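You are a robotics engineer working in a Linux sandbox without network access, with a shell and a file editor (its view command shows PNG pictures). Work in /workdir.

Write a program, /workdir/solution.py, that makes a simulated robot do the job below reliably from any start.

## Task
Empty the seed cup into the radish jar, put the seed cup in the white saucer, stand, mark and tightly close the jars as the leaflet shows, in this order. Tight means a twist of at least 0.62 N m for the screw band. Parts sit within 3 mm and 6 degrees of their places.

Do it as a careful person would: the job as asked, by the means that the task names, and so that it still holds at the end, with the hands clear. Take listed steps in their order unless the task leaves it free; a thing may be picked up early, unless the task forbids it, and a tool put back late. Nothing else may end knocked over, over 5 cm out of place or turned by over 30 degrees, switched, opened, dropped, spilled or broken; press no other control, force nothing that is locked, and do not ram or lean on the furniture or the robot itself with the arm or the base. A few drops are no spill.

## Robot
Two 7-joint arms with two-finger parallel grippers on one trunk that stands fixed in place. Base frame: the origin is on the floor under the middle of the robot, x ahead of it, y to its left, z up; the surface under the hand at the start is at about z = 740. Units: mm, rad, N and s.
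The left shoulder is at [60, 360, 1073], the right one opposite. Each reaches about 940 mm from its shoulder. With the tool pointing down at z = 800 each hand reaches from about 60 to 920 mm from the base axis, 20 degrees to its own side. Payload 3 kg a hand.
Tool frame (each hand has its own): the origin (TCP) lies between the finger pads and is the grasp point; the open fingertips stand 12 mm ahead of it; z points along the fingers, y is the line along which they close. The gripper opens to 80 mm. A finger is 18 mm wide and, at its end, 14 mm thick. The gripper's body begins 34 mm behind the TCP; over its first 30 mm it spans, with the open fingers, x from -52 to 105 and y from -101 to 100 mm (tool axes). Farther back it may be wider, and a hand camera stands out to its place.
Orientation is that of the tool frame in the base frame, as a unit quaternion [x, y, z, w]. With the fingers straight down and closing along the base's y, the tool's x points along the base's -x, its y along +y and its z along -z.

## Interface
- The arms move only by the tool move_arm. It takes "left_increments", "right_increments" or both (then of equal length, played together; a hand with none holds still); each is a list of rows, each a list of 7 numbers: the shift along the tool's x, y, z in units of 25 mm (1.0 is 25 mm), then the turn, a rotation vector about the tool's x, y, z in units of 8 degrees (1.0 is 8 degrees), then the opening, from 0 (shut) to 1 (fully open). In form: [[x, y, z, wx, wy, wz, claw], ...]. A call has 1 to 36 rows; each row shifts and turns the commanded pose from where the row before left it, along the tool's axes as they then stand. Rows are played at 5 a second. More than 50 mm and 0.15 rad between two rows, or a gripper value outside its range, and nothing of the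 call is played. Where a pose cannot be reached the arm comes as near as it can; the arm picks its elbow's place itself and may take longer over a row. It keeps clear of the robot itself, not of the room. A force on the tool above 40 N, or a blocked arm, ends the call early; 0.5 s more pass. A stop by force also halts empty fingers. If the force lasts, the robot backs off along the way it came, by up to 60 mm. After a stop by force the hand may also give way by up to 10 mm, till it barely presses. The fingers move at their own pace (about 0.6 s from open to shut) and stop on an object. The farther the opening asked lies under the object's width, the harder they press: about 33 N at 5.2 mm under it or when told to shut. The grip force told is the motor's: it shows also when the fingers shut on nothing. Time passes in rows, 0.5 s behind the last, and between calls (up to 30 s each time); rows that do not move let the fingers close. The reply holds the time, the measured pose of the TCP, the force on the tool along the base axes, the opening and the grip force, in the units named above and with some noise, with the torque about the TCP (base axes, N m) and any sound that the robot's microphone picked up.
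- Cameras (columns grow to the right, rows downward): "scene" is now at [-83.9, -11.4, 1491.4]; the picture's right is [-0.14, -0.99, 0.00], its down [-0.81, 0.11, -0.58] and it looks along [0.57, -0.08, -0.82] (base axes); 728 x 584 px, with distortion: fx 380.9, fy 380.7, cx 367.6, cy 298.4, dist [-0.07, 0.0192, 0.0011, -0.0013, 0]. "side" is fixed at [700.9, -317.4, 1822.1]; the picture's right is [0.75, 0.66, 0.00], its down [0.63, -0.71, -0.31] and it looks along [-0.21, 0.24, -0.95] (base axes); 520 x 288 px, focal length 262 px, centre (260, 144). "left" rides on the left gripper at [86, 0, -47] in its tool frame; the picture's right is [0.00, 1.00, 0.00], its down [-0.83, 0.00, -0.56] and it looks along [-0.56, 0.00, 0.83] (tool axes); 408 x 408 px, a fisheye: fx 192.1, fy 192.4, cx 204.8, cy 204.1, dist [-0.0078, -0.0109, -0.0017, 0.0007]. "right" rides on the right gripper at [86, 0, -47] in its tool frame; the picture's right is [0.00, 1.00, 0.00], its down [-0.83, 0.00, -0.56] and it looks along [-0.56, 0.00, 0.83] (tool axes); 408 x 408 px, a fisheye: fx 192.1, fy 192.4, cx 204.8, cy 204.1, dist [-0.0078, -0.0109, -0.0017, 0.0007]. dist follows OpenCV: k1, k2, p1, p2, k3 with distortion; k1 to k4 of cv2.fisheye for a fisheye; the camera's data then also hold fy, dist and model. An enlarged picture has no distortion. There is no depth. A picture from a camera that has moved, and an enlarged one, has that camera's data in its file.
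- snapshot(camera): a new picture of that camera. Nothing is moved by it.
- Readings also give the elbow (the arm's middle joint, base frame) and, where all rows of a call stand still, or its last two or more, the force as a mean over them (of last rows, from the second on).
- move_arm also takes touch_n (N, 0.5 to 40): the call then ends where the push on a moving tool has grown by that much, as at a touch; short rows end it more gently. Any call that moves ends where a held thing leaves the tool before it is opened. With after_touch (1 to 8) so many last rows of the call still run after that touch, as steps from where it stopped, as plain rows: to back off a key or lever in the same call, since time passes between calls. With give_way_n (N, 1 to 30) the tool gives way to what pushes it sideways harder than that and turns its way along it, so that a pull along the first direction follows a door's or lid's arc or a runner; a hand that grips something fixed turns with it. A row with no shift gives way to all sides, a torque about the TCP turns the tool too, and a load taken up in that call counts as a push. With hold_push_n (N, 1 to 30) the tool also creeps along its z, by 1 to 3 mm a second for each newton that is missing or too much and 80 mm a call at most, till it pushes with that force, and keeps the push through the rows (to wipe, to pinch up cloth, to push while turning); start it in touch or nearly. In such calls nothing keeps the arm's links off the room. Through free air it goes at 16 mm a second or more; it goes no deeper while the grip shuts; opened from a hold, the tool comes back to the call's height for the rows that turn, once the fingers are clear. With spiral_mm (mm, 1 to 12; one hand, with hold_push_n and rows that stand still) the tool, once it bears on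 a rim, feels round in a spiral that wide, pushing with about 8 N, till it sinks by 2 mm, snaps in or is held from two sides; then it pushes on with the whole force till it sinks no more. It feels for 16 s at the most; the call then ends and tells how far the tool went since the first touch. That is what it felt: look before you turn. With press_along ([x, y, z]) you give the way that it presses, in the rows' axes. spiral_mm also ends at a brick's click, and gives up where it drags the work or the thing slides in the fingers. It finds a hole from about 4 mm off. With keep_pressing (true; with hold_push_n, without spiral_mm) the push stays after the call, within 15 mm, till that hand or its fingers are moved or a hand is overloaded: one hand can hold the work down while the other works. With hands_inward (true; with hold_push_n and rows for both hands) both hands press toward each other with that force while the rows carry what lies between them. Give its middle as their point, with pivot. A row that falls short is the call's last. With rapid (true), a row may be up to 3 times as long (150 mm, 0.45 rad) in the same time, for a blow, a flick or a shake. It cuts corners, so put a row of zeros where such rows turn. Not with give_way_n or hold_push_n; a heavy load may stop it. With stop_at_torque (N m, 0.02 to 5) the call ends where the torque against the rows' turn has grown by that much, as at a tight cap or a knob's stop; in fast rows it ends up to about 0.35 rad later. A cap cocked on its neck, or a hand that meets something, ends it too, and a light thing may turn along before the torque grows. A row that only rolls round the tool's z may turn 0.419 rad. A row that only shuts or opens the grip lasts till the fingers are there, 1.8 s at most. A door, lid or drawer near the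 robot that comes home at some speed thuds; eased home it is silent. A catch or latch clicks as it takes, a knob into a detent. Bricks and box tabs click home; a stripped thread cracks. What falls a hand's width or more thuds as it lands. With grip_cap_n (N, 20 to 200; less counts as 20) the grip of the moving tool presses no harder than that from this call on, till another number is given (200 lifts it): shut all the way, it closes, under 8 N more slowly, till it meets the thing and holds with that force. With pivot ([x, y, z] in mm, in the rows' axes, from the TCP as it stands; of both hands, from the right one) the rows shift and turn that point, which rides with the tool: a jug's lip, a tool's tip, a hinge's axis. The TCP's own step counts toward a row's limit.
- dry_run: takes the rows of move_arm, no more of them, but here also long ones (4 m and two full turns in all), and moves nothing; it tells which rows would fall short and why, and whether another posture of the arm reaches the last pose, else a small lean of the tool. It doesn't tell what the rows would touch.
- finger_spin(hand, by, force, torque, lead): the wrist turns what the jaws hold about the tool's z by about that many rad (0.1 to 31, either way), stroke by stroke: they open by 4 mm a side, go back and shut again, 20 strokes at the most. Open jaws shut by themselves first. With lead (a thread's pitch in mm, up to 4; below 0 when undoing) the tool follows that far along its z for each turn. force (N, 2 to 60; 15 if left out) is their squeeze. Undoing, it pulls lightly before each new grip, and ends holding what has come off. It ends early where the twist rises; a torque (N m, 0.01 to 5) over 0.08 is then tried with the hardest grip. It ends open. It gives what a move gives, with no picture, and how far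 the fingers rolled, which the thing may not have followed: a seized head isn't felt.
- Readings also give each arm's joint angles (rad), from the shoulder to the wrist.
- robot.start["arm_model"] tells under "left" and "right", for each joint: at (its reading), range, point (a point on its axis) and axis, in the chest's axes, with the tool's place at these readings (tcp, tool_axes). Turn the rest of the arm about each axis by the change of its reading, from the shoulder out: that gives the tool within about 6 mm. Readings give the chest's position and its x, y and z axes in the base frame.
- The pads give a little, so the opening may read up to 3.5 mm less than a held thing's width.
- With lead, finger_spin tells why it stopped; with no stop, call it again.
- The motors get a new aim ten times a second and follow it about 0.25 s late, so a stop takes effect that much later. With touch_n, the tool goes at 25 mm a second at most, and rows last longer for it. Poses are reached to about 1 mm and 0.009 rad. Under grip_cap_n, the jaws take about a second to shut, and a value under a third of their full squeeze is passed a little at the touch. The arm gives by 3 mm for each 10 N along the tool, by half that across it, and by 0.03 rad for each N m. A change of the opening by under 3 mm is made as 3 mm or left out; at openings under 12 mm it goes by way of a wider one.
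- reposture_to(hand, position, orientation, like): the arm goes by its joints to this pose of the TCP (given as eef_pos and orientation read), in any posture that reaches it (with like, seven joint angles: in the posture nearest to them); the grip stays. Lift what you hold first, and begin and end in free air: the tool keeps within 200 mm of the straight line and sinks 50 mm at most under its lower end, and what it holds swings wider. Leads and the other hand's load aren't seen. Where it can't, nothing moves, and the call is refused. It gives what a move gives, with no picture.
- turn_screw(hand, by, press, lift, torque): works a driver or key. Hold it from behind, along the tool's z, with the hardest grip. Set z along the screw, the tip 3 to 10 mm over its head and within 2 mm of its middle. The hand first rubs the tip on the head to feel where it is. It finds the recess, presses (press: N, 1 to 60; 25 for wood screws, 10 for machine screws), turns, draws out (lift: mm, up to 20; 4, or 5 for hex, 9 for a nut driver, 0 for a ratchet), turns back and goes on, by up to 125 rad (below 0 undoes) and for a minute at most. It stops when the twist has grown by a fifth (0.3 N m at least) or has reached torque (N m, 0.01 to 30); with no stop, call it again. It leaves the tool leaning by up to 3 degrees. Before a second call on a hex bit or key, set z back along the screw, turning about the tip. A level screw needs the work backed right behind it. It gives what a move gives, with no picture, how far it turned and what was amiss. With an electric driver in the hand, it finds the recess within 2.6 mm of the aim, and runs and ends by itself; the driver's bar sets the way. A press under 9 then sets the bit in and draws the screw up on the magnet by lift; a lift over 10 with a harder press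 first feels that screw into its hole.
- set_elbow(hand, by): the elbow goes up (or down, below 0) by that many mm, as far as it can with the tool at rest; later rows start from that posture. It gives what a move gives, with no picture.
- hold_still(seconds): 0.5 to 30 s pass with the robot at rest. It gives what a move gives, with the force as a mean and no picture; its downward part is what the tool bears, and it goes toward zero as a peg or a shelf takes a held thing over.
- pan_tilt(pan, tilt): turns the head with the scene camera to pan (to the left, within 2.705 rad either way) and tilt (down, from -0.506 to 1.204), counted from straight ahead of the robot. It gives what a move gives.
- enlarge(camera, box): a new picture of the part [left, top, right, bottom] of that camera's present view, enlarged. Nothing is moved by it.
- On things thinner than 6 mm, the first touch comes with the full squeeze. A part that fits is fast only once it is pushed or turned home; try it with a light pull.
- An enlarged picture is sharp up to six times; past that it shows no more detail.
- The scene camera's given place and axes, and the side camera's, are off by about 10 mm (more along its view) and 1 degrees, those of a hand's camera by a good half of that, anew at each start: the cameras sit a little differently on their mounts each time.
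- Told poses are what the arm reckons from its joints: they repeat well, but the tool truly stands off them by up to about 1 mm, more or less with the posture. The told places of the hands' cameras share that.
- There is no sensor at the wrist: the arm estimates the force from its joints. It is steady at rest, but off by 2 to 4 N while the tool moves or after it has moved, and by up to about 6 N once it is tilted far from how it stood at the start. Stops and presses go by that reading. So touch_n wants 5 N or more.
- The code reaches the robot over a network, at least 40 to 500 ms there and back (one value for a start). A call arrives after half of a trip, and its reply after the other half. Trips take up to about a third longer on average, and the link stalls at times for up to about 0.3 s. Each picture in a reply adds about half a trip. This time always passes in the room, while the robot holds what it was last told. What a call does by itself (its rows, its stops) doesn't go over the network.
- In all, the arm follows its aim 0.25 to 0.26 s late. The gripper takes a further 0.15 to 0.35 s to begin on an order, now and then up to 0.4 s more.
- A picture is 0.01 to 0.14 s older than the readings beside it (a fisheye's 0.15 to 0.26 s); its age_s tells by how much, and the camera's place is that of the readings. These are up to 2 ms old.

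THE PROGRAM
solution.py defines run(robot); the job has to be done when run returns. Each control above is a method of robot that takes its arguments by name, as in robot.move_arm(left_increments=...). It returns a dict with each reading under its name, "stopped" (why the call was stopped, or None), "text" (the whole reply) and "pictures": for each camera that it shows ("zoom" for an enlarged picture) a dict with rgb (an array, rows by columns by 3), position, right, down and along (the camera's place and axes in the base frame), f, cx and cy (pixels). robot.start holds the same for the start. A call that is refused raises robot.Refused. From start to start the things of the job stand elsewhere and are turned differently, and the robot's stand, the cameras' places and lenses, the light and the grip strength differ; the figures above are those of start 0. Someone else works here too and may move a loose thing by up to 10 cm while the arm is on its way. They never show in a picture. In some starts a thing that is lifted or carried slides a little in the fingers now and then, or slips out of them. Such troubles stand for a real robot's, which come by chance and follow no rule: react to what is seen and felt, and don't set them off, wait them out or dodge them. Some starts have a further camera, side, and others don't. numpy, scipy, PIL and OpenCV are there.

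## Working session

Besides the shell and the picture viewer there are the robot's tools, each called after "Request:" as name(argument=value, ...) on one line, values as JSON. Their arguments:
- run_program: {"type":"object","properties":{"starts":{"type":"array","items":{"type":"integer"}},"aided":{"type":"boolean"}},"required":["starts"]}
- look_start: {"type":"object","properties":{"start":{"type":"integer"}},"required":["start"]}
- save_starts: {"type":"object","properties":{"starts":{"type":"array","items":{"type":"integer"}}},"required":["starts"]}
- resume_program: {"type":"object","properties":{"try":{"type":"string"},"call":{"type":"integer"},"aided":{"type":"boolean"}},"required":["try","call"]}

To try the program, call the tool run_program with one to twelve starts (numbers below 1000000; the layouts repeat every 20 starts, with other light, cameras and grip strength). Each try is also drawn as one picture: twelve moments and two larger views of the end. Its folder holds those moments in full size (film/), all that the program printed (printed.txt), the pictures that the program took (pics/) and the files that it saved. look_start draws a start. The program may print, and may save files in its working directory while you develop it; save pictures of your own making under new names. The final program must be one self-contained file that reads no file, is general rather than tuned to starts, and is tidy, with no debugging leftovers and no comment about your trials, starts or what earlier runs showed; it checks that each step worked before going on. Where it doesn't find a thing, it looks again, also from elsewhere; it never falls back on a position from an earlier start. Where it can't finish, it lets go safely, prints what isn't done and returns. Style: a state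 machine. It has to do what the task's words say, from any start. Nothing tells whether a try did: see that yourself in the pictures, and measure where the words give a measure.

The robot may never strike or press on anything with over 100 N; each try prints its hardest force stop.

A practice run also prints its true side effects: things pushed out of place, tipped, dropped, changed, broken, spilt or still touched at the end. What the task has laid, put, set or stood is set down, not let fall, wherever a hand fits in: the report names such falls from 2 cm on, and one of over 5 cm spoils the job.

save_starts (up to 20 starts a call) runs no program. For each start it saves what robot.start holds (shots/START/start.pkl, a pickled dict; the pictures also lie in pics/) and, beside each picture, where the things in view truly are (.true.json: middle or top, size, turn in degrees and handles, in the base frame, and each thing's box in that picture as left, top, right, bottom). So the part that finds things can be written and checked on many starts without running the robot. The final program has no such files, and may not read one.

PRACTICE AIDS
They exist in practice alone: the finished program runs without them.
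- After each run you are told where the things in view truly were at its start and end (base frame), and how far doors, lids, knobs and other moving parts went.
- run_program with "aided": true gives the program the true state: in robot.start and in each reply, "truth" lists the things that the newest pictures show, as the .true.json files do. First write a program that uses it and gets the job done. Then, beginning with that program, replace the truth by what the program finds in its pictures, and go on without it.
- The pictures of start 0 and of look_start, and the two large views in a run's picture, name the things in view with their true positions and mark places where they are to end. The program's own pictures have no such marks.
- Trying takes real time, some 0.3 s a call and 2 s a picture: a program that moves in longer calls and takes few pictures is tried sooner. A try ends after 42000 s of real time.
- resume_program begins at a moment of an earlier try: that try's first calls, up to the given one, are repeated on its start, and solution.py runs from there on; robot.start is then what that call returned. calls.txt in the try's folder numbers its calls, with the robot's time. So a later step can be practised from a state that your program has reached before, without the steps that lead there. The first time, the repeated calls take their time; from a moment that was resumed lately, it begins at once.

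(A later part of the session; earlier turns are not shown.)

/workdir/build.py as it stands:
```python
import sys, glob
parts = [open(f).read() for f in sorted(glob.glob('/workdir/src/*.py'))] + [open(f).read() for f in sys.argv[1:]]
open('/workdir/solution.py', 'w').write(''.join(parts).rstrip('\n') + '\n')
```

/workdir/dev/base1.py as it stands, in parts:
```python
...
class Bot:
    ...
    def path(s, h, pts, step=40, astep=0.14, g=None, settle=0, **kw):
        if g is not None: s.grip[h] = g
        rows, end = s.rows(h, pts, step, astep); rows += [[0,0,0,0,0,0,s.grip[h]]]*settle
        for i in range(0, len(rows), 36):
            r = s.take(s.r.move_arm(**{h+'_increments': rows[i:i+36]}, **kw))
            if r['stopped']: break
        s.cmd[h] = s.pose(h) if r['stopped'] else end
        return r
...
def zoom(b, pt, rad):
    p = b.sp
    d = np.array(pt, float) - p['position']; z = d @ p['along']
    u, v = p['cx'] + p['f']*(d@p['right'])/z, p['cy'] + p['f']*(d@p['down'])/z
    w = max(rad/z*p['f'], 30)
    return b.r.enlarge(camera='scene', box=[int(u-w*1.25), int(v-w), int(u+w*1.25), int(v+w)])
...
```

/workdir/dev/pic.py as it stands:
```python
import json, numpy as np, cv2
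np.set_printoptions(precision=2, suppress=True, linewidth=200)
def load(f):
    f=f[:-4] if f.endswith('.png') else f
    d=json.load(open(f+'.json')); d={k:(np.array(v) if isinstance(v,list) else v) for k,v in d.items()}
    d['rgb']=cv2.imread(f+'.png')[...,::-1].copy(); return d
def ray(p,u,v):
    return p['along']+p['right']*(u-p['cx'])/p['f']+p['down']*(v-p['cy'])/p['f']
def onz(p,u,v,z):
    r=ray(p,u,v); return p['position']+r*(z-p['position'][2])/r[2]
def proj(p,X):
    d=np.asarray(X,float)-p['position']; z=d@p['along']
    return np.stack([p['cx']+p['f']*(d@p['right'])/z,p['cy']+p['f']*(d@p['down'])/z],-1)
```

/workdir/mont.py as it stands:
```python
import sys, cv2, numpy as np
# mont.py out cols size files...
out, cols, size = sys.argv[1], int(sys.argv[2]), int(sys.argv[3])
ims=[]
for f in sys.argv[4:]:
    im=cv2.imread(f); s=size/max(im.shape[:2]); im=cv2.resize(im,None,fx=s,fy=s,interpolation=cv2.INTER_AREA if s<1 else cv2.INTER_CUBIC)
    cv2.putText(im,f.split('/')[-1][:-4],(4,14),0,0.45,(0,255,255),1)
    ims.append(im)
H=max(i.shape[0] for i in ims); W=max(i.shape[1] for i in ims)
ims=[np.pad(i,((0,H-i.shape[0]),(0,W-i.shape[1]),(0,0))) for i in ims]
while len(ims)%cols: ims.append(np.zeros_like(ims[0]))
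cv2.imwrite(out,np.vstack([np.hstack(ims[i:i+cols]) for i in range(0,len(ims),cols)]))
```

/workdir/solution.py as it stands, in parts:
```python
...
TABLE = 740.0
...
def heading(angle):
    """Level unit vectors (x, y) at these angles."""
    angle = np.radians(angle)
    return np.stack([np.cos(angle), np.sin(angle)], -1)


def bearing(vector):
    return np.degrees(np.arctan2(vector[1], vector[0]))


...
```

```bash
cd /workdir; ls runs; python3 mont.py pics/m.png 3 660 $(ls runs/01[34]*/pics/00[1-9]*.png); python3 -c "
import pickle,glob
o=pickle.load(open(glob.glob('runs/013*/survey.pkl')[0],'rb'))
for k in ('scene','l','r'): print({a:(b if a!='rgb' else b.shape) for a,b in o[k].items()})
print([t['name'] for t in o['truthl']], [t['name'] for t in o['truthr']])"
```

```text
002_start0
003_start0
004_start12
005_start2
006_start2
007_start0
008_start2
009_start2
010_start2
011_start2
012_start2
013_start20
013_start21
013_start22
013_start23
{'position': array([ -72.8,    0. , 1505.2]), 'right': array([ 3.e-04, -1.e+00,  0.e+00]), 'down': array([-7.163e-01, -2.000e-04, -6.978e-01]), 'along': array([ 6.978e-01,  2.000e-04, -7.163e-01]), 'f': 329.5, 'cx': 367.6, 'cy': 298.4, 'fy': 329.3, 'dist': array([-0.07  ,  0.0192,  0.0011, -0.0013,  0.    ]), 'model': 'radial', 'age_s': 0.139, 'rgb': (584, 728, 3)}
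{'position': array([ -72.8,    0. , 1505.2]), 'right': array([ 3.e-04, -1.e+00,  0.e+00]), 'down': array([-7.163e-01, -2.000e-04, -6.978e-01]), 'along': array([ 6.978e-01,  2.000e-04, -7.163e-01]), 'f': 1006.3, 'cx': 683.7, 'cy': 268.6, 'age_s': 0.129, 'rgb': (581, 728, 3)}
{'position': array([ -72.8,    0. , 1505.2]), 'right': array([ 3.e-04, -1.e+00,  0.e+00]), 'down': array([-7.163e-01, -2.000e-04, -6.978e-01]), 'along': array([ 6.978e-01,  2.000e-04, -7.163e-01]), 'f': 996.8, 'cx': 47.2, 'cy': 268.8, 'age_s': 0.129, 'rgb': (581, 728, 3)}
['seed cup', 'radish jar', 'cup saucer', 'wooden jar stand', 'radish marker', 'sprouting screen', 'mung jar', 'mung marker', 'sprouting screen', 'lentil jar', 'lentil marker', 'sprouting screen', 'screw band', 'screw band', 'screw band', 'white saucer'] ['seed cup', 'radish jar', 'cup saucer', 'wooden jar stand', 'radish marker', 'sprouting screen', 'mung jar', 'mung marker', 'sprouting screen', 'lentil jar', 'lentil marker', 'sprouting screen', 'screw band', 'screw band', 'screw band', 'white saucer']
```

View /workdir/pics/m.png

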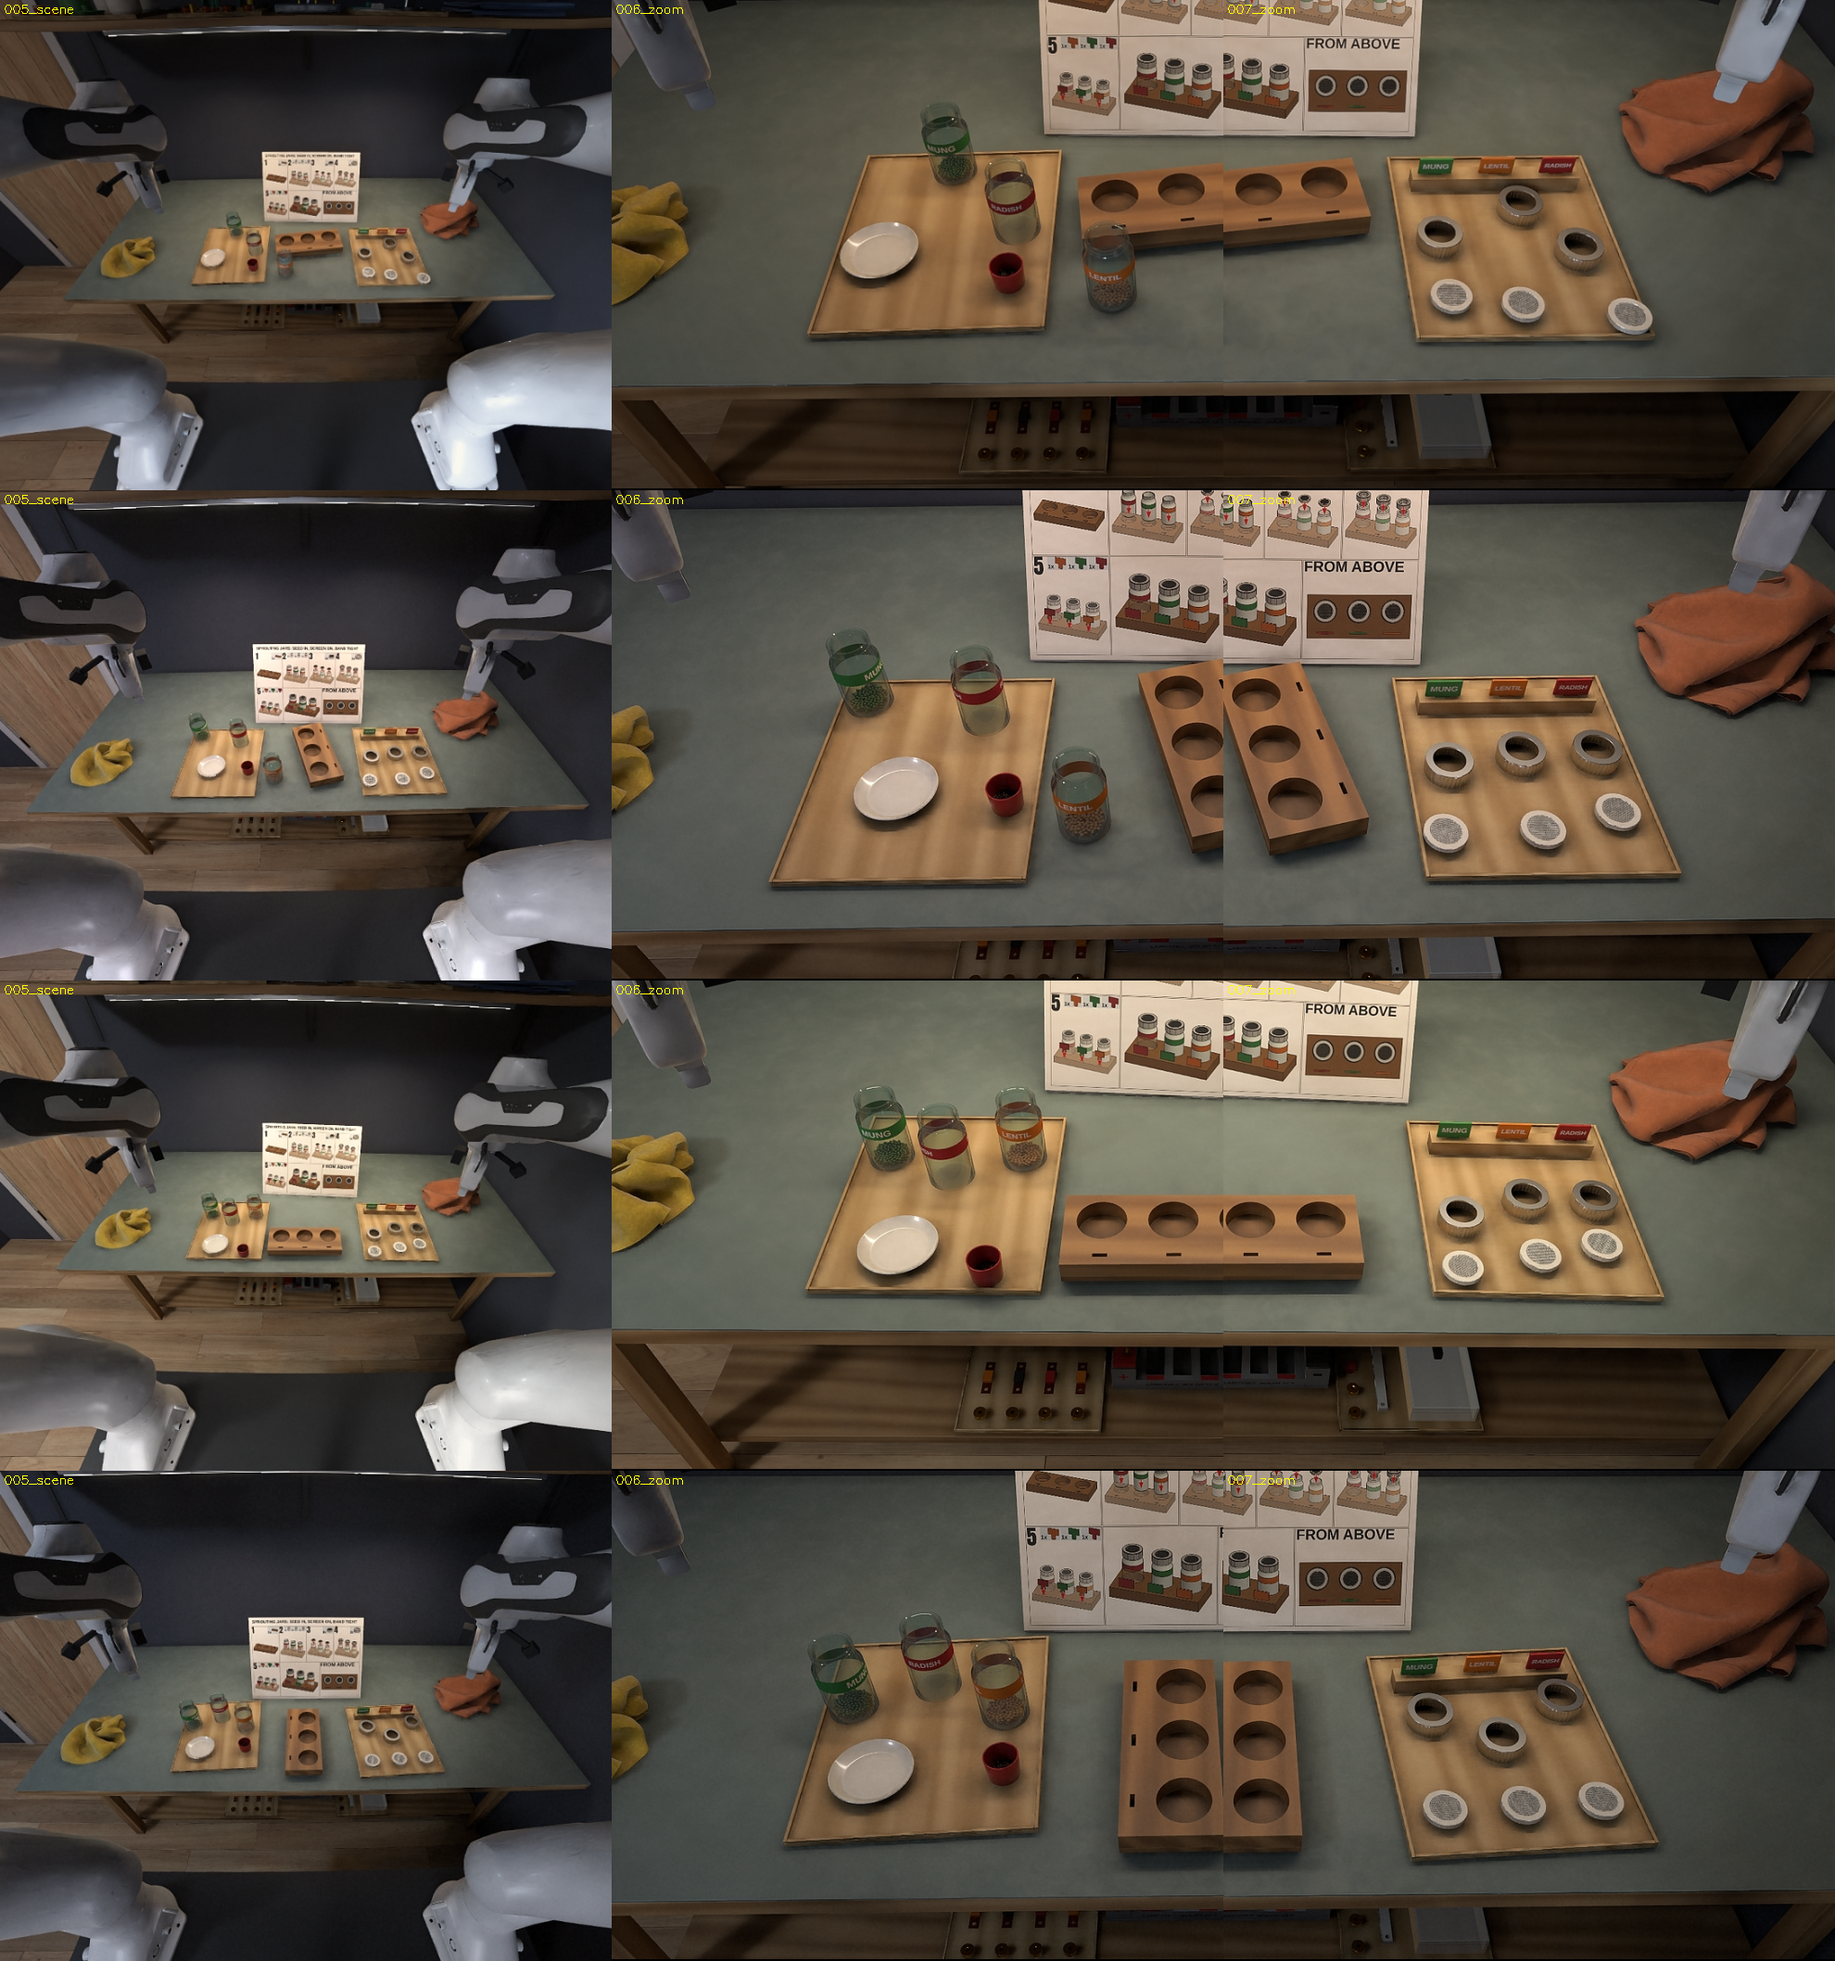

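```bash
cd /workdir && cat > dev/t2.py <<'E'
import pickle, glob, numpy as np, cv2, sys
sys.path.insert(0,'dev'); from pic import proj
import layouts
def feats(rgb):
    l = np.log(rgb.astype(np.float32)+6); return np.stack([l[...,0]-l[...,1], l[...,1]-l[...,2], l.mean(-1)], -1)
for f in sorted(glob.glob('runs/013*/survey.pkl')):
    o = pickle.load(open(f,'rb')); print(f)
    F = {k: feats(cv2.GaussianBlur(o[k]['rgb'],(0,0),0.7)) for k in 'lr'}
    def sample(P):
        P = np.array(P, float); k = 'l' if P[:,1].mean() > 0 else 'r'; q = proj(o[k], P).round().astype(int)
        q = q[(q[:,0]>=0)&(q[:,0]<728)&(q[:,1]>=0)&(q[:,1]<575)]
        return F[k][q[:,1], q[:,0]]
    g = np.vstack([sample([(x,y,740) for x in range(420,860,8) for y in ys]) for ys in (range(4,560,8), range(-560,0,8))])
    ref = np.median(g[g[:,0] < 0.1], 0); print('  table', ref, np.percentile(g[g[:,0]<0.1]-ref,[5,95],axis=0).ravel())
    for t in o['truthl']:
        if 'centre' not in t: continue
        c = np.array(t['centre']); n = t['name']; z0, z1 = t['foot_top_z']
        if 'jar' in n and 'stand' not in n: r = 35; k = 'lab'
        elif 'marker' in n: r = 25; c = c + [0,0,12]
        elif 'cup' in n: r = 18
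        else: continue
        v = sample([c + (0,y,z) for y in np.arange(-r-12,r+12,1.) for z in np.arange(-40,40,1.)]) - ref
        key = -v[:,0] if 'mung' in n else (v[:,0]+v[:,1] if 'lentil' in n else v[:,0]-v[:,1])
        top = v[key > np.percentile(key, 93)]; print('  ', n, np.median(top,0), top.std(0))
    for n, z, rs in (('wooden jar stand',774,(30,40)), ('white saucer',755,(5,20)), ('sprouting screen',759,(20,21)), ('screw band',766,(22,23))):
        for t in o['truthl']:
            if t['name'] == n:
                c = t['centre']; v = sample([(c[0]+r*np.cos(a), c[1]+r*np.sin(a), z) for r in rs for a in np.arange(0,6.28,.1)]) - ref; print('  ', n, np.median(v,0)); break
    print('   wood', np.median(g[(g[:,0]>0.2)&(g[:,2]>ref[2]+0.2)],0)-ref)
E
python3 dev/t2.py
```

```text
runs/013_start20/survey.pkl
  table [0.01 0.12 4.47] [-0.04 -0.04 -0.44  0.04  0.06  0.19]
   seed cup [ 1.64 -0.21 -1.59] [0.1  0.07 0.15]
   radish jar [ 1.12 -0.03 -0.96] [0.17 0.11 0.13]
   radish marker [ 1.21 -0.05 -0.74] [0.06 0.03 0.07]
   mung jar [-0.46  0.63 -0.79] [0.07 0.11 0.1 ]
   mung marker [-0.55  0.52 -0.51] [0.04 0.05 0.12]
   lentil jar [ 0.53  0.58 -0.45] [0.05 0.14 0.14]
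   lentil marker [ 0.64  0.93 -0.41] [0.03 0.05 0.1 ]
   wooden jar stand [0.39 0.34 0.07]
   white saucer [0.12 0.03 0.64]
   sprouting screen [0.1  0.02 0.32]
   screw band [0.26 0.24 0.21]
   wood [0.27 0.3  0.29]
runs/013_start21/survey.pkl
  table [0.   0.1  4.59] [-0.05 -0.05 -0.49  0.09  0.05  0.21]
   seed cup [ 1.72 -0.2  -1.72] [0.09 0.07 0.14]
   radish jar [ 1.33 -0.1  -0.94] [0.03 0.04 0.07]
   radish marker [ 1.24  0.09 -0.97] [0.11 0.04 0.12]
   mung jar [-0.6   0.58 -0.86] [0.06 0.05 0.06]
   mung marker [-0.41  0.53 -0.68] [0.07 0.07 0.23]
   lentil jar [ 0.62  0.79 -0.81] [0.06 0.17 0.17]
   lentil marker [ 0.73  0.95 -0.61] [0.03 0.1  0.12]
   wooden jar stand [0.37 0.29 0.05]
   white saucer [ 0.1  -0.01  0.65]
   sprouting screen [0.24 0.24 0.35]
   screw band [0.25 0.26 0.28]
   wood [0.26 0.27 0.28]
runs/013_start22/survey.pkl
  table [-0.01  0.14  4.71] [-0.03 -0.07 -0.74  0.1   0.05  0.27]
   seed cup [ 1.74 -0.14 -1.91] [0.11 0.06 0.19]
   radish jar [ 1.32  0.02 -1.  ] [0.05 0.07 0.09]
   radish marker [ 1.25  0.11 -0.92] [0.09 0.03 0.13]
   mung jar [-0.48  0.66 -0.88] [0.04 0.11 0.13]
   mung marker [-0.42  0.6  -0.71] [0.05 0.05 0.17]
   lentil jar [ 0.7   0.96 -0.7 ] [0.04 0.11 0.12]
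   lentil marker [ 0.74  1.1  -0.61] [0.03 0.12 0.09]
   wooden jar stand [0.35 0.26 0.  ]
   white saucer [ 0.1  -0.01  0.61]
   sprouting screen [0.24 0.25 0.25]
   screw band [0.27 0.3  0.23]
   wood [0.25 0.27 0.29]
runs/013_start23/survey.pkl
  table [-0.02  0.1   4.44] [-0.04 -0.05 -0.4   0.1   0.05  0.56]
   seed cup [ 1.61 -0.2  -1.6 ] [0.08 0.06 0.17]
   radish jar [ 1.29  0.02 -1.02] [0.12 0.08 0.12]
   radish marker [ 1.27 -0.04 -0.99] [0.09 0.04 0.13]
   mung jar [-0.64  0.54 -0.9 ] [0.09 0.07 0.09]
   mung marker [-0.57  0.6  -0.88] [0.07 0.06 0.15]
   lentil jar [ 0.69  0.96 -0.78] [0.03 0.06 0.09]
   lentil marker [ 0.71  1.16 -0.71] [0.05 0.13 0.13]
   wooden jar stand [ 0.35  0.25 -0.02]
   white saucer [ 0.1  -0.01  0.61]
   sprouting screen [0.16 0.05 0.24]
   screw band [0.28 0.27 0.03]
   wood [0.26 0.27 0.28]
```

```bash
cd /workdir && cat > src/30_things.py <<'E'

# ---------------------------------------------------------------- the things of the job

SEEDS = ("radish", "mung", "lentil")  # from left to right, seen from the stand's slots
BOARD_FLOOR, BOARD_RIM = TABLE + 6, TABLE + 10
STAND_TOP, WELL_FLOOR, RACK_TOP = TABLE + 34, TABLE + 12, TABLE + 28
HEIGHT = {"jar": 105, "cup": 34, "saucer": 15, "screen": 13, "band": 20, "marker": 48, "stand": 34}
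RADIUS = {"jar": 29, "cup": 20, "saucer": 46.5, "screen": 24.5, "band": 28}
WELL_RADIUS, WELL_PITCH = 30.25, 86
BOARD_HALF = np.array([155.0, 135.0])


class Thing:
    """Something on the table. Its own x axis (at the angle turn) points away from its front."""

    def __init__(self, kind, xy, turn=0.0, foot=TABLE, seed=None):
        self.kind, self.seed, self.turn, self.foot = kind, seed, turn, foot
        self.xy = np.array(xy, float)
        self.load = 0.0

    def __str__(self):
        return f"{self.seed} {self.kind}" if self.seed else self.kind

    @property
    def top(self):
        return self.foot + HEIGHT[self.kind] + self.load

    def spot(self, back, left):
        """The place of a point given in the thing's own axes."""
        return self.xy + back * heading(self.turn) + left * heading(self.turn + 90)

    def own(self, xy):
        """A place in the thing's own axes."""
        return heading(np.array([self.turn, self.turn + 90])) @ (xy - self.xy)

    def well(self, seed):
        return self.spot(14, WELL_PITCH * (1 - SEEDS.index(seed)))

    def slot(self, seed):
        return self.spot(-42, WELL_PITCH * (1 - SEEDS.index(seed)))

    def blocks(self):
        """Upright blocks (x, y, turn, half depth, half width, rounding, top) that enclose it."""
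        def block(back, left, depth, width, top):
            return (*self.spot(back, left), self.turn, depth, width, 0, top)

        if self.kind == "saucer":
            return [(*self.xy, 0, 0, 0, RADIUS["saucer"], self.top)]
        if self.kind in RADIUS:
            return [(*self.xy, 0, 0, 0, RADIUS[self.kind], self.top)]
        if self.kind == "marker":
            return [block(0, 0, 2, 22, self.top)]
        if self.kind == "stand":
            return [block(0, 0, 56, 132, STAND_TOP)]
        if self.kind == "leaflet":
            return [block(95, 0, 95 - 16 * k, 212, TABLE + 53 * (k + 1)) for k in range(5)]
        depth, width = BOARD_HALF
        rims = [block(s * (depth - 2), 0, 2, width, BOARD_RIM) for s in (1, -1)]
        rims += [block(0, s * (width - 2), depth, 2, BOARD_RIM) for s in (1, -1)]
        rack = [block(100, 0, 11, 110, RACK_TOP)] if self.kind == "band board" else []
        return [block(0, 0, depth, width, BOARD_FLOOR)] + rims + rack


def ring(radius, start=0, end=360):
    """Points and normals along an arc."""
    normals = heading(np.linspace(start, end, int(radius * (end - start) / 60) + 4, endpoint=False))
    return radius * normals, normals


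def line(start, end):
    """Points and normals along a line."""
    start, end = np.array(start, float), np.array(end, float)
    points = np.linspace(start, end, int(np.linalg.norm(end - start)) + 2)
    return points, np.tile(heading(bearing(end - start) - 90), (len(points), 1))


def box(depth, width):
    """Points and normals round a rectangle with these half sides."""
    corners = [(depth, -width), (depth, width), (-depth, width), (-depth, -width)]
    return joined(line(corners[k - 1], corners[k]) for k in range(4))


def joined(outlines):
    return tuple(np.vstack(part) for part in zip(*outlines))


def placed(outline, xy=(0, 0), turn=0.0):
    axes = heading(np.array([turn, turn + 90]))
    return outline[0] @ axes + xy, outline[1] @ axes


def in_a_row(outline, back):
    """An outline repeated at the stand's three stations."""
    return joined(placed(outline, (back, WELL_PITCH * k)) for k in (1, 0, -1))

E
cat > src/40_see.py <<'E'

# ---------------------------------------------------------------- pictures

def soft(value, edge, width):
    """0 below the edge and 1 above it, with a ramp of this width."""
    return np.clip((value - edge) / width + 0.5, 0, 1)


class View:
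    """A picture without distortion and its camera."""

    def __init__(self, picture):
        self.rgb = picture["rgb"]
        self.at = np.array(picture["position"], float)
        self.axes = np.array([picture[k] for k in ("right", "down", "along")], float)
        self.f, self.centre = float(picture["f"]), np.array([picture["cx"], picture["cy"]], float)
        self.logs = np.log(self.rgb.astype(np.float32) + 6)

    def project(self, points):
        seen = (points - self.at) @ self.axes.T
        return self.centre + self.f * seen[..., :2] / np.maximum(seen[..., 2:], 1e-3)

    def sample(self, points, blur=0.6):
        """Logarithms of the colours at a 2-d array of points; NaN outside the picture."""
        logs = cv2.GaussianBlur(self.logs, (0, 0), blur)
        return cv2.remap(logs, self.project(points).astype(np.float32), None, cv2.INTER_LINEAR,
                         borderMode=cv2.BORDER_CONSTANT, borderValue=(np.nan,) * 3)


def tones(logs):
    """Redness, yellowness and brightness."""
    return np.stack([logs[..., 0] - logs[..., 1], logs[..., 1] - logs[..., 2], logs.mean(-1)], -1)


def paint(tone, name):
    """How well tones, taken against the table's, match a colour: 0 to 1."""
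    red, yellow, bright = np.moveaxis(tone, -1, 0)
    if name == "radish":
        return soft(red - yellow, 0.7, 0.4)
    if name == "mung":
        return soft(-red, 0.22, 0.2) * soft(yellow, 0.22, 0.2)
    if name == "lentil":
        return soft(red, 0.45, 0.15) * soft(yellow, 0.58, 0.2) * soft(yellow - red, -0.3, 0.2)
    if name == "wood":
        return soft(red, 0.15, 0.1) * soft(yellow, 0.14, 0.1) * soft(-red, -0.7, 0.2)
    if name == "white":
        return soft(bright, 0.15, 0.3) * soft(-yellow, -0.15, 0.1) * soft(red, 0.03, 0.06) * soft(-red, -0.3, 0.1)
    if name == "dark":
        return soft(-bright, 0.5, 0.6) * soft(-red, -0.8, 0.2)
    return soft(-abs(red), -0.1, 0.08) * soft(-abs(yellow), -0.15, 0.1)


class Chart:
    """Views laid flat on level planes, where outlines and colours are looked for."""

    def __init__(self, views, low, high, cell):
        self.views, self.cell = views, cell
        self.xy = np.stack(np.meshgrid(*(np.arange(a, b, cell) for a, b in zip(low, high)), indexing="ij"), -1)
        self.table = np.zeros(3, np.float32)
        self.layers, self.edge_layers = {}, {}

    def layer(self, z):
        if z not in self.layers:
            points = np.dstack([self.xy, np.full(self.xy.shape[:2], z)])
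            logs = np.full(points.shape, np.nan, np.float32)
            for view in self.views:
                logs = np.where(np.isnan(logs), view.sample(points), logs)
            self.layers[z] = logs
        return self.layers[z]

    def edges(self, z):
        """Edge directions as doubled angles, of strength 0 to 1."""
        if z not in self.edge_layers:
            gx, gy = (np.nan_to_num(cv2.Sobel(self.layer(z), cv2.CV_32F, k, 1 - k, scale=1 / 8)) for k in (0, 1))
            power = (gx ** 2 + gy ** 2).sum(-1) + 0.04 ** 2
            self.edge_layers[z] = [cv2.GaussianBlur(part.sum(-1) / power, (0, 0), 0.8)
                                   for part in (gx ** 2 - gy ** 2, 2 * gx * gy)]
        return self.edge_layers[z]

    def gather(self, values, points, weights=1.0):
        """For each place, the mean of the values at the points round it."""
        half = int(np.abs(points).max() / self.cell) + 2
        kernel = np.zeros((2 * half + 1,) * 2, np.float32)
        np.add.at(kernel, tuple(np.round(points / self.cell).astype(int).T + half), weights / len(points))
        return cv2.filter2D(values, -1, kernel, borderType=cv2.BORDER_CONSTANT)

    def outline(self, z, outline):
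        points, (nx, ny) = outline[0], outline[1].T
        along, across = self.edges(z)
        return self.gather(along, points, nx ** 2 - ny ** 2) + self.gather(across, points, 2 * nx * ny)

    def colour(self, z, name, outline):
        values = np.nan_to_num(paint(tones(self.layer(z)) - self.table, name)).astype(np.float32)
        return self.gather(values, outline[0])

    def near(self, xy, radius):
        return np.linalg.norm(self.xy - xy, axis=-1) < radius

    def peak(self, scores):
        """The best score and its place."""
        best = np.unravel_index(np.argmax(scores), scores.shape)
        return float(scores[best]), self.xy[best].copy()

    def best_turn(self, scoring, turns):
        """The best score, place and turn."""
        return max(((*self.peak(scoring(turn)), turn) for turn in turns), key=lambda found: found[0])


class Survey(Chart):
    """Finds the things roughly, in pictures taken from the robot's side."""

    def __init__(self, views):
        super().__init__(views, (330, -620), (1040, 620), 2.0)
        tone = tones(self.layer(TABLE))[(self.xy[..., 0] > 430) & (self.xy[..., 0] < 850)]
        tone = tone[~np.isnan(tone[:, 0])]
        low, high = np.percentile(tone[:, 0], [10, 35])
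        self.table = np.median(tone[(tone[:, 0] >= low) & (tone[:, 0] <= high)], axis=0)

    def board(self, side):
        def scoring(turn):
            rim, inside, outside = (placed(box(*(BOARD_HALF + d)), turn=turn) for d in (-1, -10, 10))
            scores = (self.outline(BOARD_RIM, rim) + self.colour(BOARD_RIM, "wood", inside)
                      - self.colour(BOARD_RIM, "wood", outside))
            return np.where(self.xy[..., 1] * side > 120, scores, 0)

        turn = self.best_turn(scoring, np.arange(-28.0, 29, 4))[2]
        return self.best_turn(scoring, turn + np.arange(-3.0, 3.1, 1))

    def leaflet(self):
        def scoring(turn):
            foot, inside, outside = (placed(line((d, -205), (d, 205)), turn=turn) for d in (0, 12, -12))
            beside = placed(joined(line((20, s * 235), (90, s * 245)) for s in (1, -1)), turn=turn)
            return (self.outline(TABLE, foot) / 2 + self.colour(TABLE, "white", inside)
                    - self.colour(TABLE, "white", outside) - self.colour(TABLE, "white", beside) / 2)

        return self.best_turn(scoring, np.arange(-24.0, 25, 3))

    def stand(self):
        def scoring(turn):
            wells, sides, slots = (placed(part, turn=turn) for part in (
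                in_a_row(ring(WELL_RADIUS), 14), box(56, 132), in_a_row(line((0, -6), (0, 6)), -42)))
            return (self.outline(STAND_TOP, wells) + self.outline(STAND_TOP, sides) / 2
                    + self.colour(STAND_TOP, "dark", slots) / 2)

        turn = self.best_turn(scoring, np.arange(-180.0, 180, 4))[2]
        return self.best_turn(scoring, turn + np.add.outer([0, 180], np.arange(-3.0, 3.1, 1)).ravel())

    def scores(self, kind, foot, seed=None):
        """How much each place looks like a thing of this kind with its foot at this height."""
        top = foot + HEIGHT[kind]
        if kind == "saucer":
            return self.outline(top, ring(46.5)) + self.colour(top, "white", joined(map(ring, (15, 30, 40))))
        if kind == "screen":
            return (self.outline(top, ring(24.5)) + self.outline(top, ring(17.5)) / 2
                    + self.colour(top, "white", ring(21)) - self.colour(top, "white", ring(32)))
        if kind == "band":
            return (self.outline(top, ring(28)) + self.outline(top, ring(19))
                    + self.colour(top, "dark", ring(13, -60, 60)) / 2 - self.colour(top, "white", ring(12)))
        if kind == "cup":
            return (self.outline(top, ring(20)) / 2 + self.colour(top, "radish", ring(18))
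                    + self.colour(top - 20, "radish", ring(19, 130, 230)) / 2 - self.colour(top, "radish", ring(30, -80, 80)))
        if kind == "marker":
            face, beside = line((0, -19), (0, 19)), joined(line((0, s * 27), (0, s * 36)) for s in (1, -1))
            return (sum(self.colour(top - d, seed, face) for d in (3, 21)) + self.colour(top - 12, seed, face) / 2
                    - self.colour(top - 12, seed, beside) - self.colour(top + 8, seed, face))
        front = ring(29, 110, 250)
        label = sum(self.colour(foot + z, seed, front) for z in (55, 62, 69)) / 3
        return 2 * label - sum(self.colour(foot + z, seed, front) for z in (44, 79)) / 2 + self.outline(top, ring(23)) / 2

E
cat > dev/t3.py <<'E'
import sys, pickle, glob, time; sys.path.insert(0,'/workdir')
from solution import *
np.set_printoptions(precision=1, suppress=True, linewidth=200)
for f in sorted(glob.glob('runs/013*/survey.pkl')):
    o = pickle.load(open(f,'rb')); t0 = time.time(); s = Survey([View(o['l']), View(o['r'])]); print(f, s.table)
    print('  ', s.board(1), s.board(-1), s.leaflet(), round(time.time()-t0,1))
    T = o['truthl']; st = [t for t in T if 'stand' in t['name']][0]; r = s.stand(); print('   stand', r, r[1]-st['centre'][:2], st['yaw']+90, round(time.time()-t0,1))
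    for kind, seeds, n in (('saucer',[None],1), ('cup',[None],1), ('screen',[None],3), ('band',[None],3), ('jar',SEEDS,1), ('marker',SEEDS,1)):
        for seed in seeds:
            sc = s.scores(kind, 746, seed); out = []
            for k in range(n+1):
                v, xy = s.peak(sc); sc[s.near(xy, 40)] = 0
                c = [np.array(t['centre'][:2]) for t in T if 'centre' in t and t['name'].endswith(kind) and (not seed or seed in t['name'])]
                e = min((xy-x for x in c), key=np.linalg.norm); out.append(f'{v:.2f} {e if k<n else xy}')
            print('   ', kind, seed or '', *out)
    print(round(time.time()-t0,1))
E
python3 build.py && python3 dev/t3.py
```

```text
runs/013_start20/survey.pkl [0.  0.1 4.4]
   (1.7766470909118652, array([650., 294.]), np.float64(2.0)) (1.6908522844314575, array([ 642., -302.]), np.float64(1.0)) (1.2755151987075806, array([856.,  -8.]), np.float64(0.0)) 2.6
   stand (1.50575590133667, array([694.,   4.]), np.float64(9.0)) [-3.  8.] 8.0 7.1
    saucer  1.84 [-9. -2.] 1.16 [972. 120.]
    cup  1.67 [-5.  2.] 0.83 [ 748. -382.]
    screen  2.30 [ 2. 12.] 2.26 [ 1. 11.] 2.23 [ 4. 14.] 1.91 [ 648. -218.]
    band  2.08 [ 0. 11.] 1.96 [ 0. 13.] 1.95 [ 3. 13.] 1.39 [748. 300.]
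    jar radish 1.16 [  73. -572.] 1.15 [660. 208.]
    jar mung 1.30 [-3.  3.] 1.02 [ 738. -214.]
    jar lentil 1.09 [ 178. -372.] 0.69 [556.  84.]
    marker radish 2.17 [ 1. 13.] 2.15 [574. 208.]
    marker mung 2.07 [-1. 11.] 1.17 [794. 308.]
    marker lentil 2.11 [-1. 13.] 0.96 [756. 208.]
8.2
runs/013_start21/survey.pkl [-0.   0.1  4.6]
   (1.7202069759368896, array([572., 302.]), np.float64(1.0)) (1.7165106534957886, array([ 580., -306.]), np.float64(0.0)) (1.3708059787750244, array([776.,   4.]), np.float64(0.0)) 2.7
   stand (1.6227200031280518, array([600., -26.]), np.float64(105.0)) [-15.  11.] 104.0 7.3
    saucer  1.82 [-21.   9.] 1.20 [ 942. -192.]
    cup  1.67 [-19.   9.] 0.90 [ 684. -386.]
    screen  2.28 [-11.   7.] 2.27 [-10.   8.] 2.24 [-12.   8.] 1.74 [ 584. -220.]
    band  2.05 [-12.   9.] 2.02 [-11.   9.] 2.01 [-12.   9.] 1.37 [670. 392.]
    jar radish 1.74 [-15.  12.] 1.09 [ 684. -374.]
    jar mung 1.68 [-17.  11.] 0.96 [ 680. -216.]
    jar lentil 1.30 [-18.  10.] 1.14 [ 680. -294.]
    marker radish 2.39 [-9.  9.] 2.15 [526. 202.]
    marker mung 2.07 [-13.  11.] 1.66 [692. 416.]
    marker lentil 2.14 [-11.   9.] 1.03 [688.  12.]
8.3
runs/013_start22/survey.pkl [-0.   0.1  4.7]
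   (1.618287444114685, array([680., 300.]), np.float64(-1.0)) (1.762325644493103, array([ 668., -326.]), np.float64(-1.0)) (1.3429791927337646, array([898.,  -2.]), np.float64(-3.0)) 2.7
   stand (1.6300761699676514, array([604.,  16.]), np.float64(1.0)) [-13.   8.] 1.0 7.3
    saucer  1.84 [-10.   4.] 1.02 [916.  66.]
    cup  1.72 [-11.   5.] 0.86 [ 768. -408.]
    screen  2.27 [-15.  13.] 2.26 [-17.  16.] 2.20 [-16.  18.] 1.93 [ 646. -244.]
    band  2.04 [-18.  16.] 2.02 [-16.  14.] 1.96 [-20.  18.] 1.41 [736. 380.]
    jar radish 1.44 [-6.  5.] 1.15 [ 762. -392.]
    jar mung 1.53 [-5.  7.] 0.95 [ 768. -242.]
    jar lentil 1.62 [-7.  7.] 1.19 [ 764. -318.]
    marker radish 2.35 [-19.  16.] 2.19 [554. 230.]
    marker mung 2.05 [-20.  14.] 1.14 [766. 400.]
    marker lentil 2.23 [-19.  16.] 1.16 [756. 216.]
8.3
runs/013_start23/survey.pkl [-0.   0.1  4.4]
   (1.5952845811843872, array([608., 304.]), np.float64(4.0)) (1.7685062885284424, array([ 590., -282.]), np.float64(4.0)) (1.4415537118911743, array([800.,  12.]), np.float64(0.0)) 2.7
   stand (1.682771921157837, array([570.,  18.]), np.float64(-89.0)) [-2. 15.] -90.0 7.3
    saucer  1.87 [-7. 15.] 1.19 [ 974. -184.]
    cup  1.72 [-5. 15.] 0.83 [ 700. -356.]
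    screen  2.29 [-1. 14.] 2.27 [ 0. 14.] 2.25 [-2. 12.] 1.70 [ 592. -284.]
    band  2.09 [ 0. 15.] 2.05 [ 0. 14.] 1.92 [ 0. 16.] 1.27 [626. 398.]
    jar radish 1.52 [ 0. 19.] 1.14 [ 692. -342.]
    jar mung 1.67 [-1. 20.] 0.97 [ 684. -190.]
    jar lentil 1.70 [ 0. 16.] 1.03 [ 688. -266.]
    marker radish 2.48 [ 3. 15.] 2.18 [542. 208.]
    marker mung 2.33 [ 2. 15.] 1.65 [646. 422.]
    marker lentil 2.21 [ 1. 15.] 1.50 [642. 226.]
8.3
```

```bash
cd /workdir && for r in 009_start2 010_start2 007_start0; do echo "== $r"; sed -n '/^def run/,$p' runs/$r/solution.py | cut -c1-230; done | head -110
```

```text
== 009_start2
def run(robot):
    b = Bot(robot); h = 'left'
    # start 2
    C = np.array([563, 225, 746.]); J = np.array([730, 297, 851.]); t = 50
    b.path(h, [(Z(C, 1000), tilt(-90)), (Z(C, 950), tilt(-180, -t))]); b.show(h)
    b.go(h, Z(C, 800)); b.go(h, Z(C, 768), step=8, settle=1, touch_n=8); b.show(h, 'at cup')
    b.jaw(h, 0); b.show(h, 'grip')
    b.go(h, Z(C, 900), step=20); robot.snapshot(camera=h)
    hd = 125
    def pose(th):
        R = Rz(hd) @ Ry(th)
        lip = R @ np.array([20, 0, 12.])
        hgt = np.interp(th, [0, 30, 60, 80, 130], [42, 28, 14, 7, 6]); back = np.interp(th, [0, 60, 90, 130], [-12, -10, -9, -5])
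        return J + Rz(hd) @ [back, 0, hgt] - lip, tilt(hd+180, -(t-th))
    p, R = pose(20)
    b.path(h, [(Z(C, 920), tilt(-120, -t)), (Z(C, 920), tilt(hd+180, -t)), (Z(p, 920), R), (p, R)], astep=0.1); b.show(h, 'over jar')
    for a0, a1 in ((20, 50), (50, 70), (70, 90), (90, 105), (105, 120), (120, 130)):
        b.path(h, [pose(a) for a in np.arange(a0+2.5, a1+.1, 2.5)], settle=3); b.show(h, 'pour %d' % a1)
        r = zoom(b, J, 90); tr(r, 'seed cup', 'radish jar'); robot.snapshot(camera=h)
    b.path(h, [pose(a) for a in np.arange(125, 20, -5)], settle=3); b.show(h, 'back')
    robot.snapshot(camera=h)
    b.go(h, Z(p, 1000)); robot.snapshot(camera=h)
    r = zoom(b, Z(J, 780), 90)
== 010_start2
def run(robot):
    b = Bot(robot, {'left': 1.0, 'right': 0.0}); h = 'right'
    W = np.array([632.5, -78, 830])
    def mv(h, rows, **kw):
        r = b.take(robot.move_arm(**{h+'_increments': rows}, **kw)); b.sync(h); b.show(h); return r
    def nr(r):
        for t in r['truth']:
            c = t.get('centre'); p = b.pose('right')[0]
            if c and np.hypot(c[0]-p[0], c[1]-p[1]) < 20: print('    ', t['name'], c, t['yaw'], t.get('tilt'), t.get('foot_top_z'))
    for k in range(3):
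        mv(h, [[0,0,0,0,0,0,0.85]])
        mv(h, [[0,0,-0.0,0,0,-2.5,0.85]]*(7 if k == 0 else 12))
        p, R = b.pose(h); b.go(h, Z(W, [866, 864, 862][k]), g=0.85); b.show(h, 'regrip')
        mv(h, [[0,0,0,0,0,0,0]])
        mv(h, [[0,0,0,0,0,0,0]]*2+[[0,0,0,0,0,2.5,0]]*12 + [[0,0,0,0,0,0,0]]*2, hold_push_n=9)
        nr(zoom(b, W, 60))
    b.grip[h] = 0
    b.go(h, Z(W, 875), tilt(-100), step=5); b.show(h, 'up a bit')
    S = np.array([540, 0, 1010.])
    b.go(h, Z(W, 1010), tilt(-100), step=20); b.go(h, S, tilt(-45), step=20, settle=3); b.show(h, 'station')
    # holder: heading -45, horizontal, camera down
    L = 'left'; Rh = tilt(-45, 90); G = S - [0, 0, 88] - 4*Rh[:, 2]
    b.path(L, [(G - 120*Rh[:, 2] + [0, 0, 40], tilt(-45, 45)), (G - 100*Rh[:, 2], Rh)], settle=2); b.show(L, 'pre')
    robot.snapshot(camera='left')
    b.go(L, G, Rh, step=8, settle=2); b.show(L, 'at'); robot.snapshot(camera='left')
    b.jaw(L, 0, 4); b.show(L, 'held'); b.show(h, 'top')
    nr(zoom(b, S - [0, 0, 50], 90))
    for k in range(14):
        mv(h, [[0,0,0,0,0,0.35,0]]*2 + [[0,0,0,0,0,0,0]]*4); b.show(L, '   ')
        if k % 2: nr(zoom(b, S - [0, 0, 50], 90))
    for k in range(3):
        mv(h, [[0,0,0,0,0,-0.35,0]] + [[0,0,0,0,0,0,0]]*4); b.show(L, '   ')
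    nr(zoom(b, S - [0, 0, 50], 90))
== 007_start0
def run(robot):
    b = Bot(robot)
    sp = robot.start['pictures']['scene']
    b.go('left', [450, 450, 1100], down(0))
    P = np.array([520, -60, 1000.])
    d = P - sp['position']; d /= np.linalg.norm(d)
    side = np.cross(d, [0, 0, 1.]); side /= np.linalg.norm(side)   # to the right
    z = -side
    x = -d; R1 = np.stack([x, np.cross(z, x), z], 1)
    y = d; R2 = np.stack([np.cross(y, z), y, z], 1)
    if R2[2, 0] < 0: R2 = R2 @ np.diag([-1, -1, 1.])
    for R in (R1, R2):
        b.go('right', P, R, settle=2); b.show('right'); extra(b.last)
        zoom(b, P - 90*z, 150); zoom(b, P - 20*z, 70)
    b.go('right', [520, -60, 950], down(0))
    for t in (50, 65, 80):
        b.go('right', [480, -60, 830], tilt(0, t), settle=2); b.show('right', 'tilt %d' % t)
        b.go('right', [480, -60, 740], tilt(0, t), step=2.6, touch_n=6); b.show('right', 'touch'); extra(b.last)
        b.go('right', [480, -60, 830], None)
```

```bash
cd /workdir && cat > dev/t4.py <<'E'
import sys, glob; sys.path.insert(0,'/workdir'); sys.path.insert(0,'/workdir/dev')
from solution import *
from pic import load
from scipy.optimize import minimize
from scipy.signal import find_peaks
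np.set_printoptions(precision=2, suppress=True, linewidth=200)
fs = sorted(glob.glob('runs/012_start2/pics/*zoom.png')); ims = []
for f, z, n in zip(fs, [780,851,761,774,851,851,759,794,794,766], 'cup radish saucer well mung lentil screen m l band'.split()):
    v = View(load(f)); c0 = v.at[:2]; rs = np.arange(8, 50 if n == 'saucer' else 35, 0.15); U = heading(np.arange(0,360,3.))
    def prof(c):
        P = c + rs[None,:,None]*U[:,None]; s = v.sample(np.dstack([P, np.full(P.shape[:2], z)]))
        g = np.linalg.norm(np.nan_to_num(np.gradient(s, axis=1)), axis=2)/0.15
        return (g/(g+0.3)).mean(0)
    if n not in 'ml':
        c = max((c0+(a,b) for a in np.arange(-12,12,1.) for b in np.arange(-12,12,1.)), key=lambda c: (prof(c)**2).sum())
        c = minimize(lambda c: -(prof(c)**2).sum(), c, method='Nelder-Mead', options=dict(initial_simplex=[c,c+(.5,0),c+(0,.5)])).x
        p = prof(c); k = find_peaks(p, prominence=0.04)[0]; print(n, c, c-c0, [(round(float(rs[i]),2), round(float(p[i]),2)) for i in k])
    else: c = c0
    ch = Chart([v], c-36, c+36, 0.18); ims.append(np.nan_to_num(np.exp(ch.layer(z))-6).clip(0,255).astype(np.uint8)[:400,:400,::-1])
cv2.imwrite('pics/m.png', np.vstack([np.hstack(ims[:5]), np.hstack(ims[5:])]))
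E
python3 dev/t4.py
```

```text
cup [561.35 219.7 ] [-0.05 -4.5 ] [(9.95, 0.65), (12.05, 0.65), (14.0, 0.7), (17.9, 0.86), (19.55, 0.77)]
radish [728.65 292.02] [-0.55 -3.88] [(16.25, 0.54), (19.1, 0.75), (20.45, 0.8), (22.1, 0.57), (23.45, 0.7), (24.35, 0.85)]
saucer [600.43 330.6 ] [-0.57 -3.5 ] [(32.0, 0.21), (32.9, 0.25), (45.65, 0.71)]
well [629.45   2.85] [13.65 -4.55] [(25.25, 0.4), (27.65, 0.42), (29.6, 0.85)]
mung [763.74 377.92] [-0.86 -3.88] [(10.25, 0.69), (11.0, 0.69), (13.25, 0.65), (16.55, 0.6), (19.1, 0.72), (20.6, 0.61), (21.8, 0.61), (23.6, 0.68), (24.5, 0.85), (29.75, 0.2)]
lentil [763.5  202.19] [-0.1  -3.61] [(9.2, 0.6), (11.15, 0.59), (16.4, 0.62), (19.1, 0.76), (20.45, 0.71), (21.95, 0.61), (23.6, 0.7), (24.35, 0.85)]
screen [ 578.48 -252.13] [ 6.08 -6.83] [(8.45, 0.67), (9.05, 0.68), (9.8, 0.71), (10.55, 0.68), (14.15, 0.69), (15.05, 0.72), (15.8, 0.69), (16.25, 0.69), (16.85, 0.65), (18.35, 0.59), (25.1, 0.83)]
band [ 661.15 -262.72] [ 5.95 -6.62] [(15.8, 0.33), (20.15, 0.86), (28.7, 0.82)]
```

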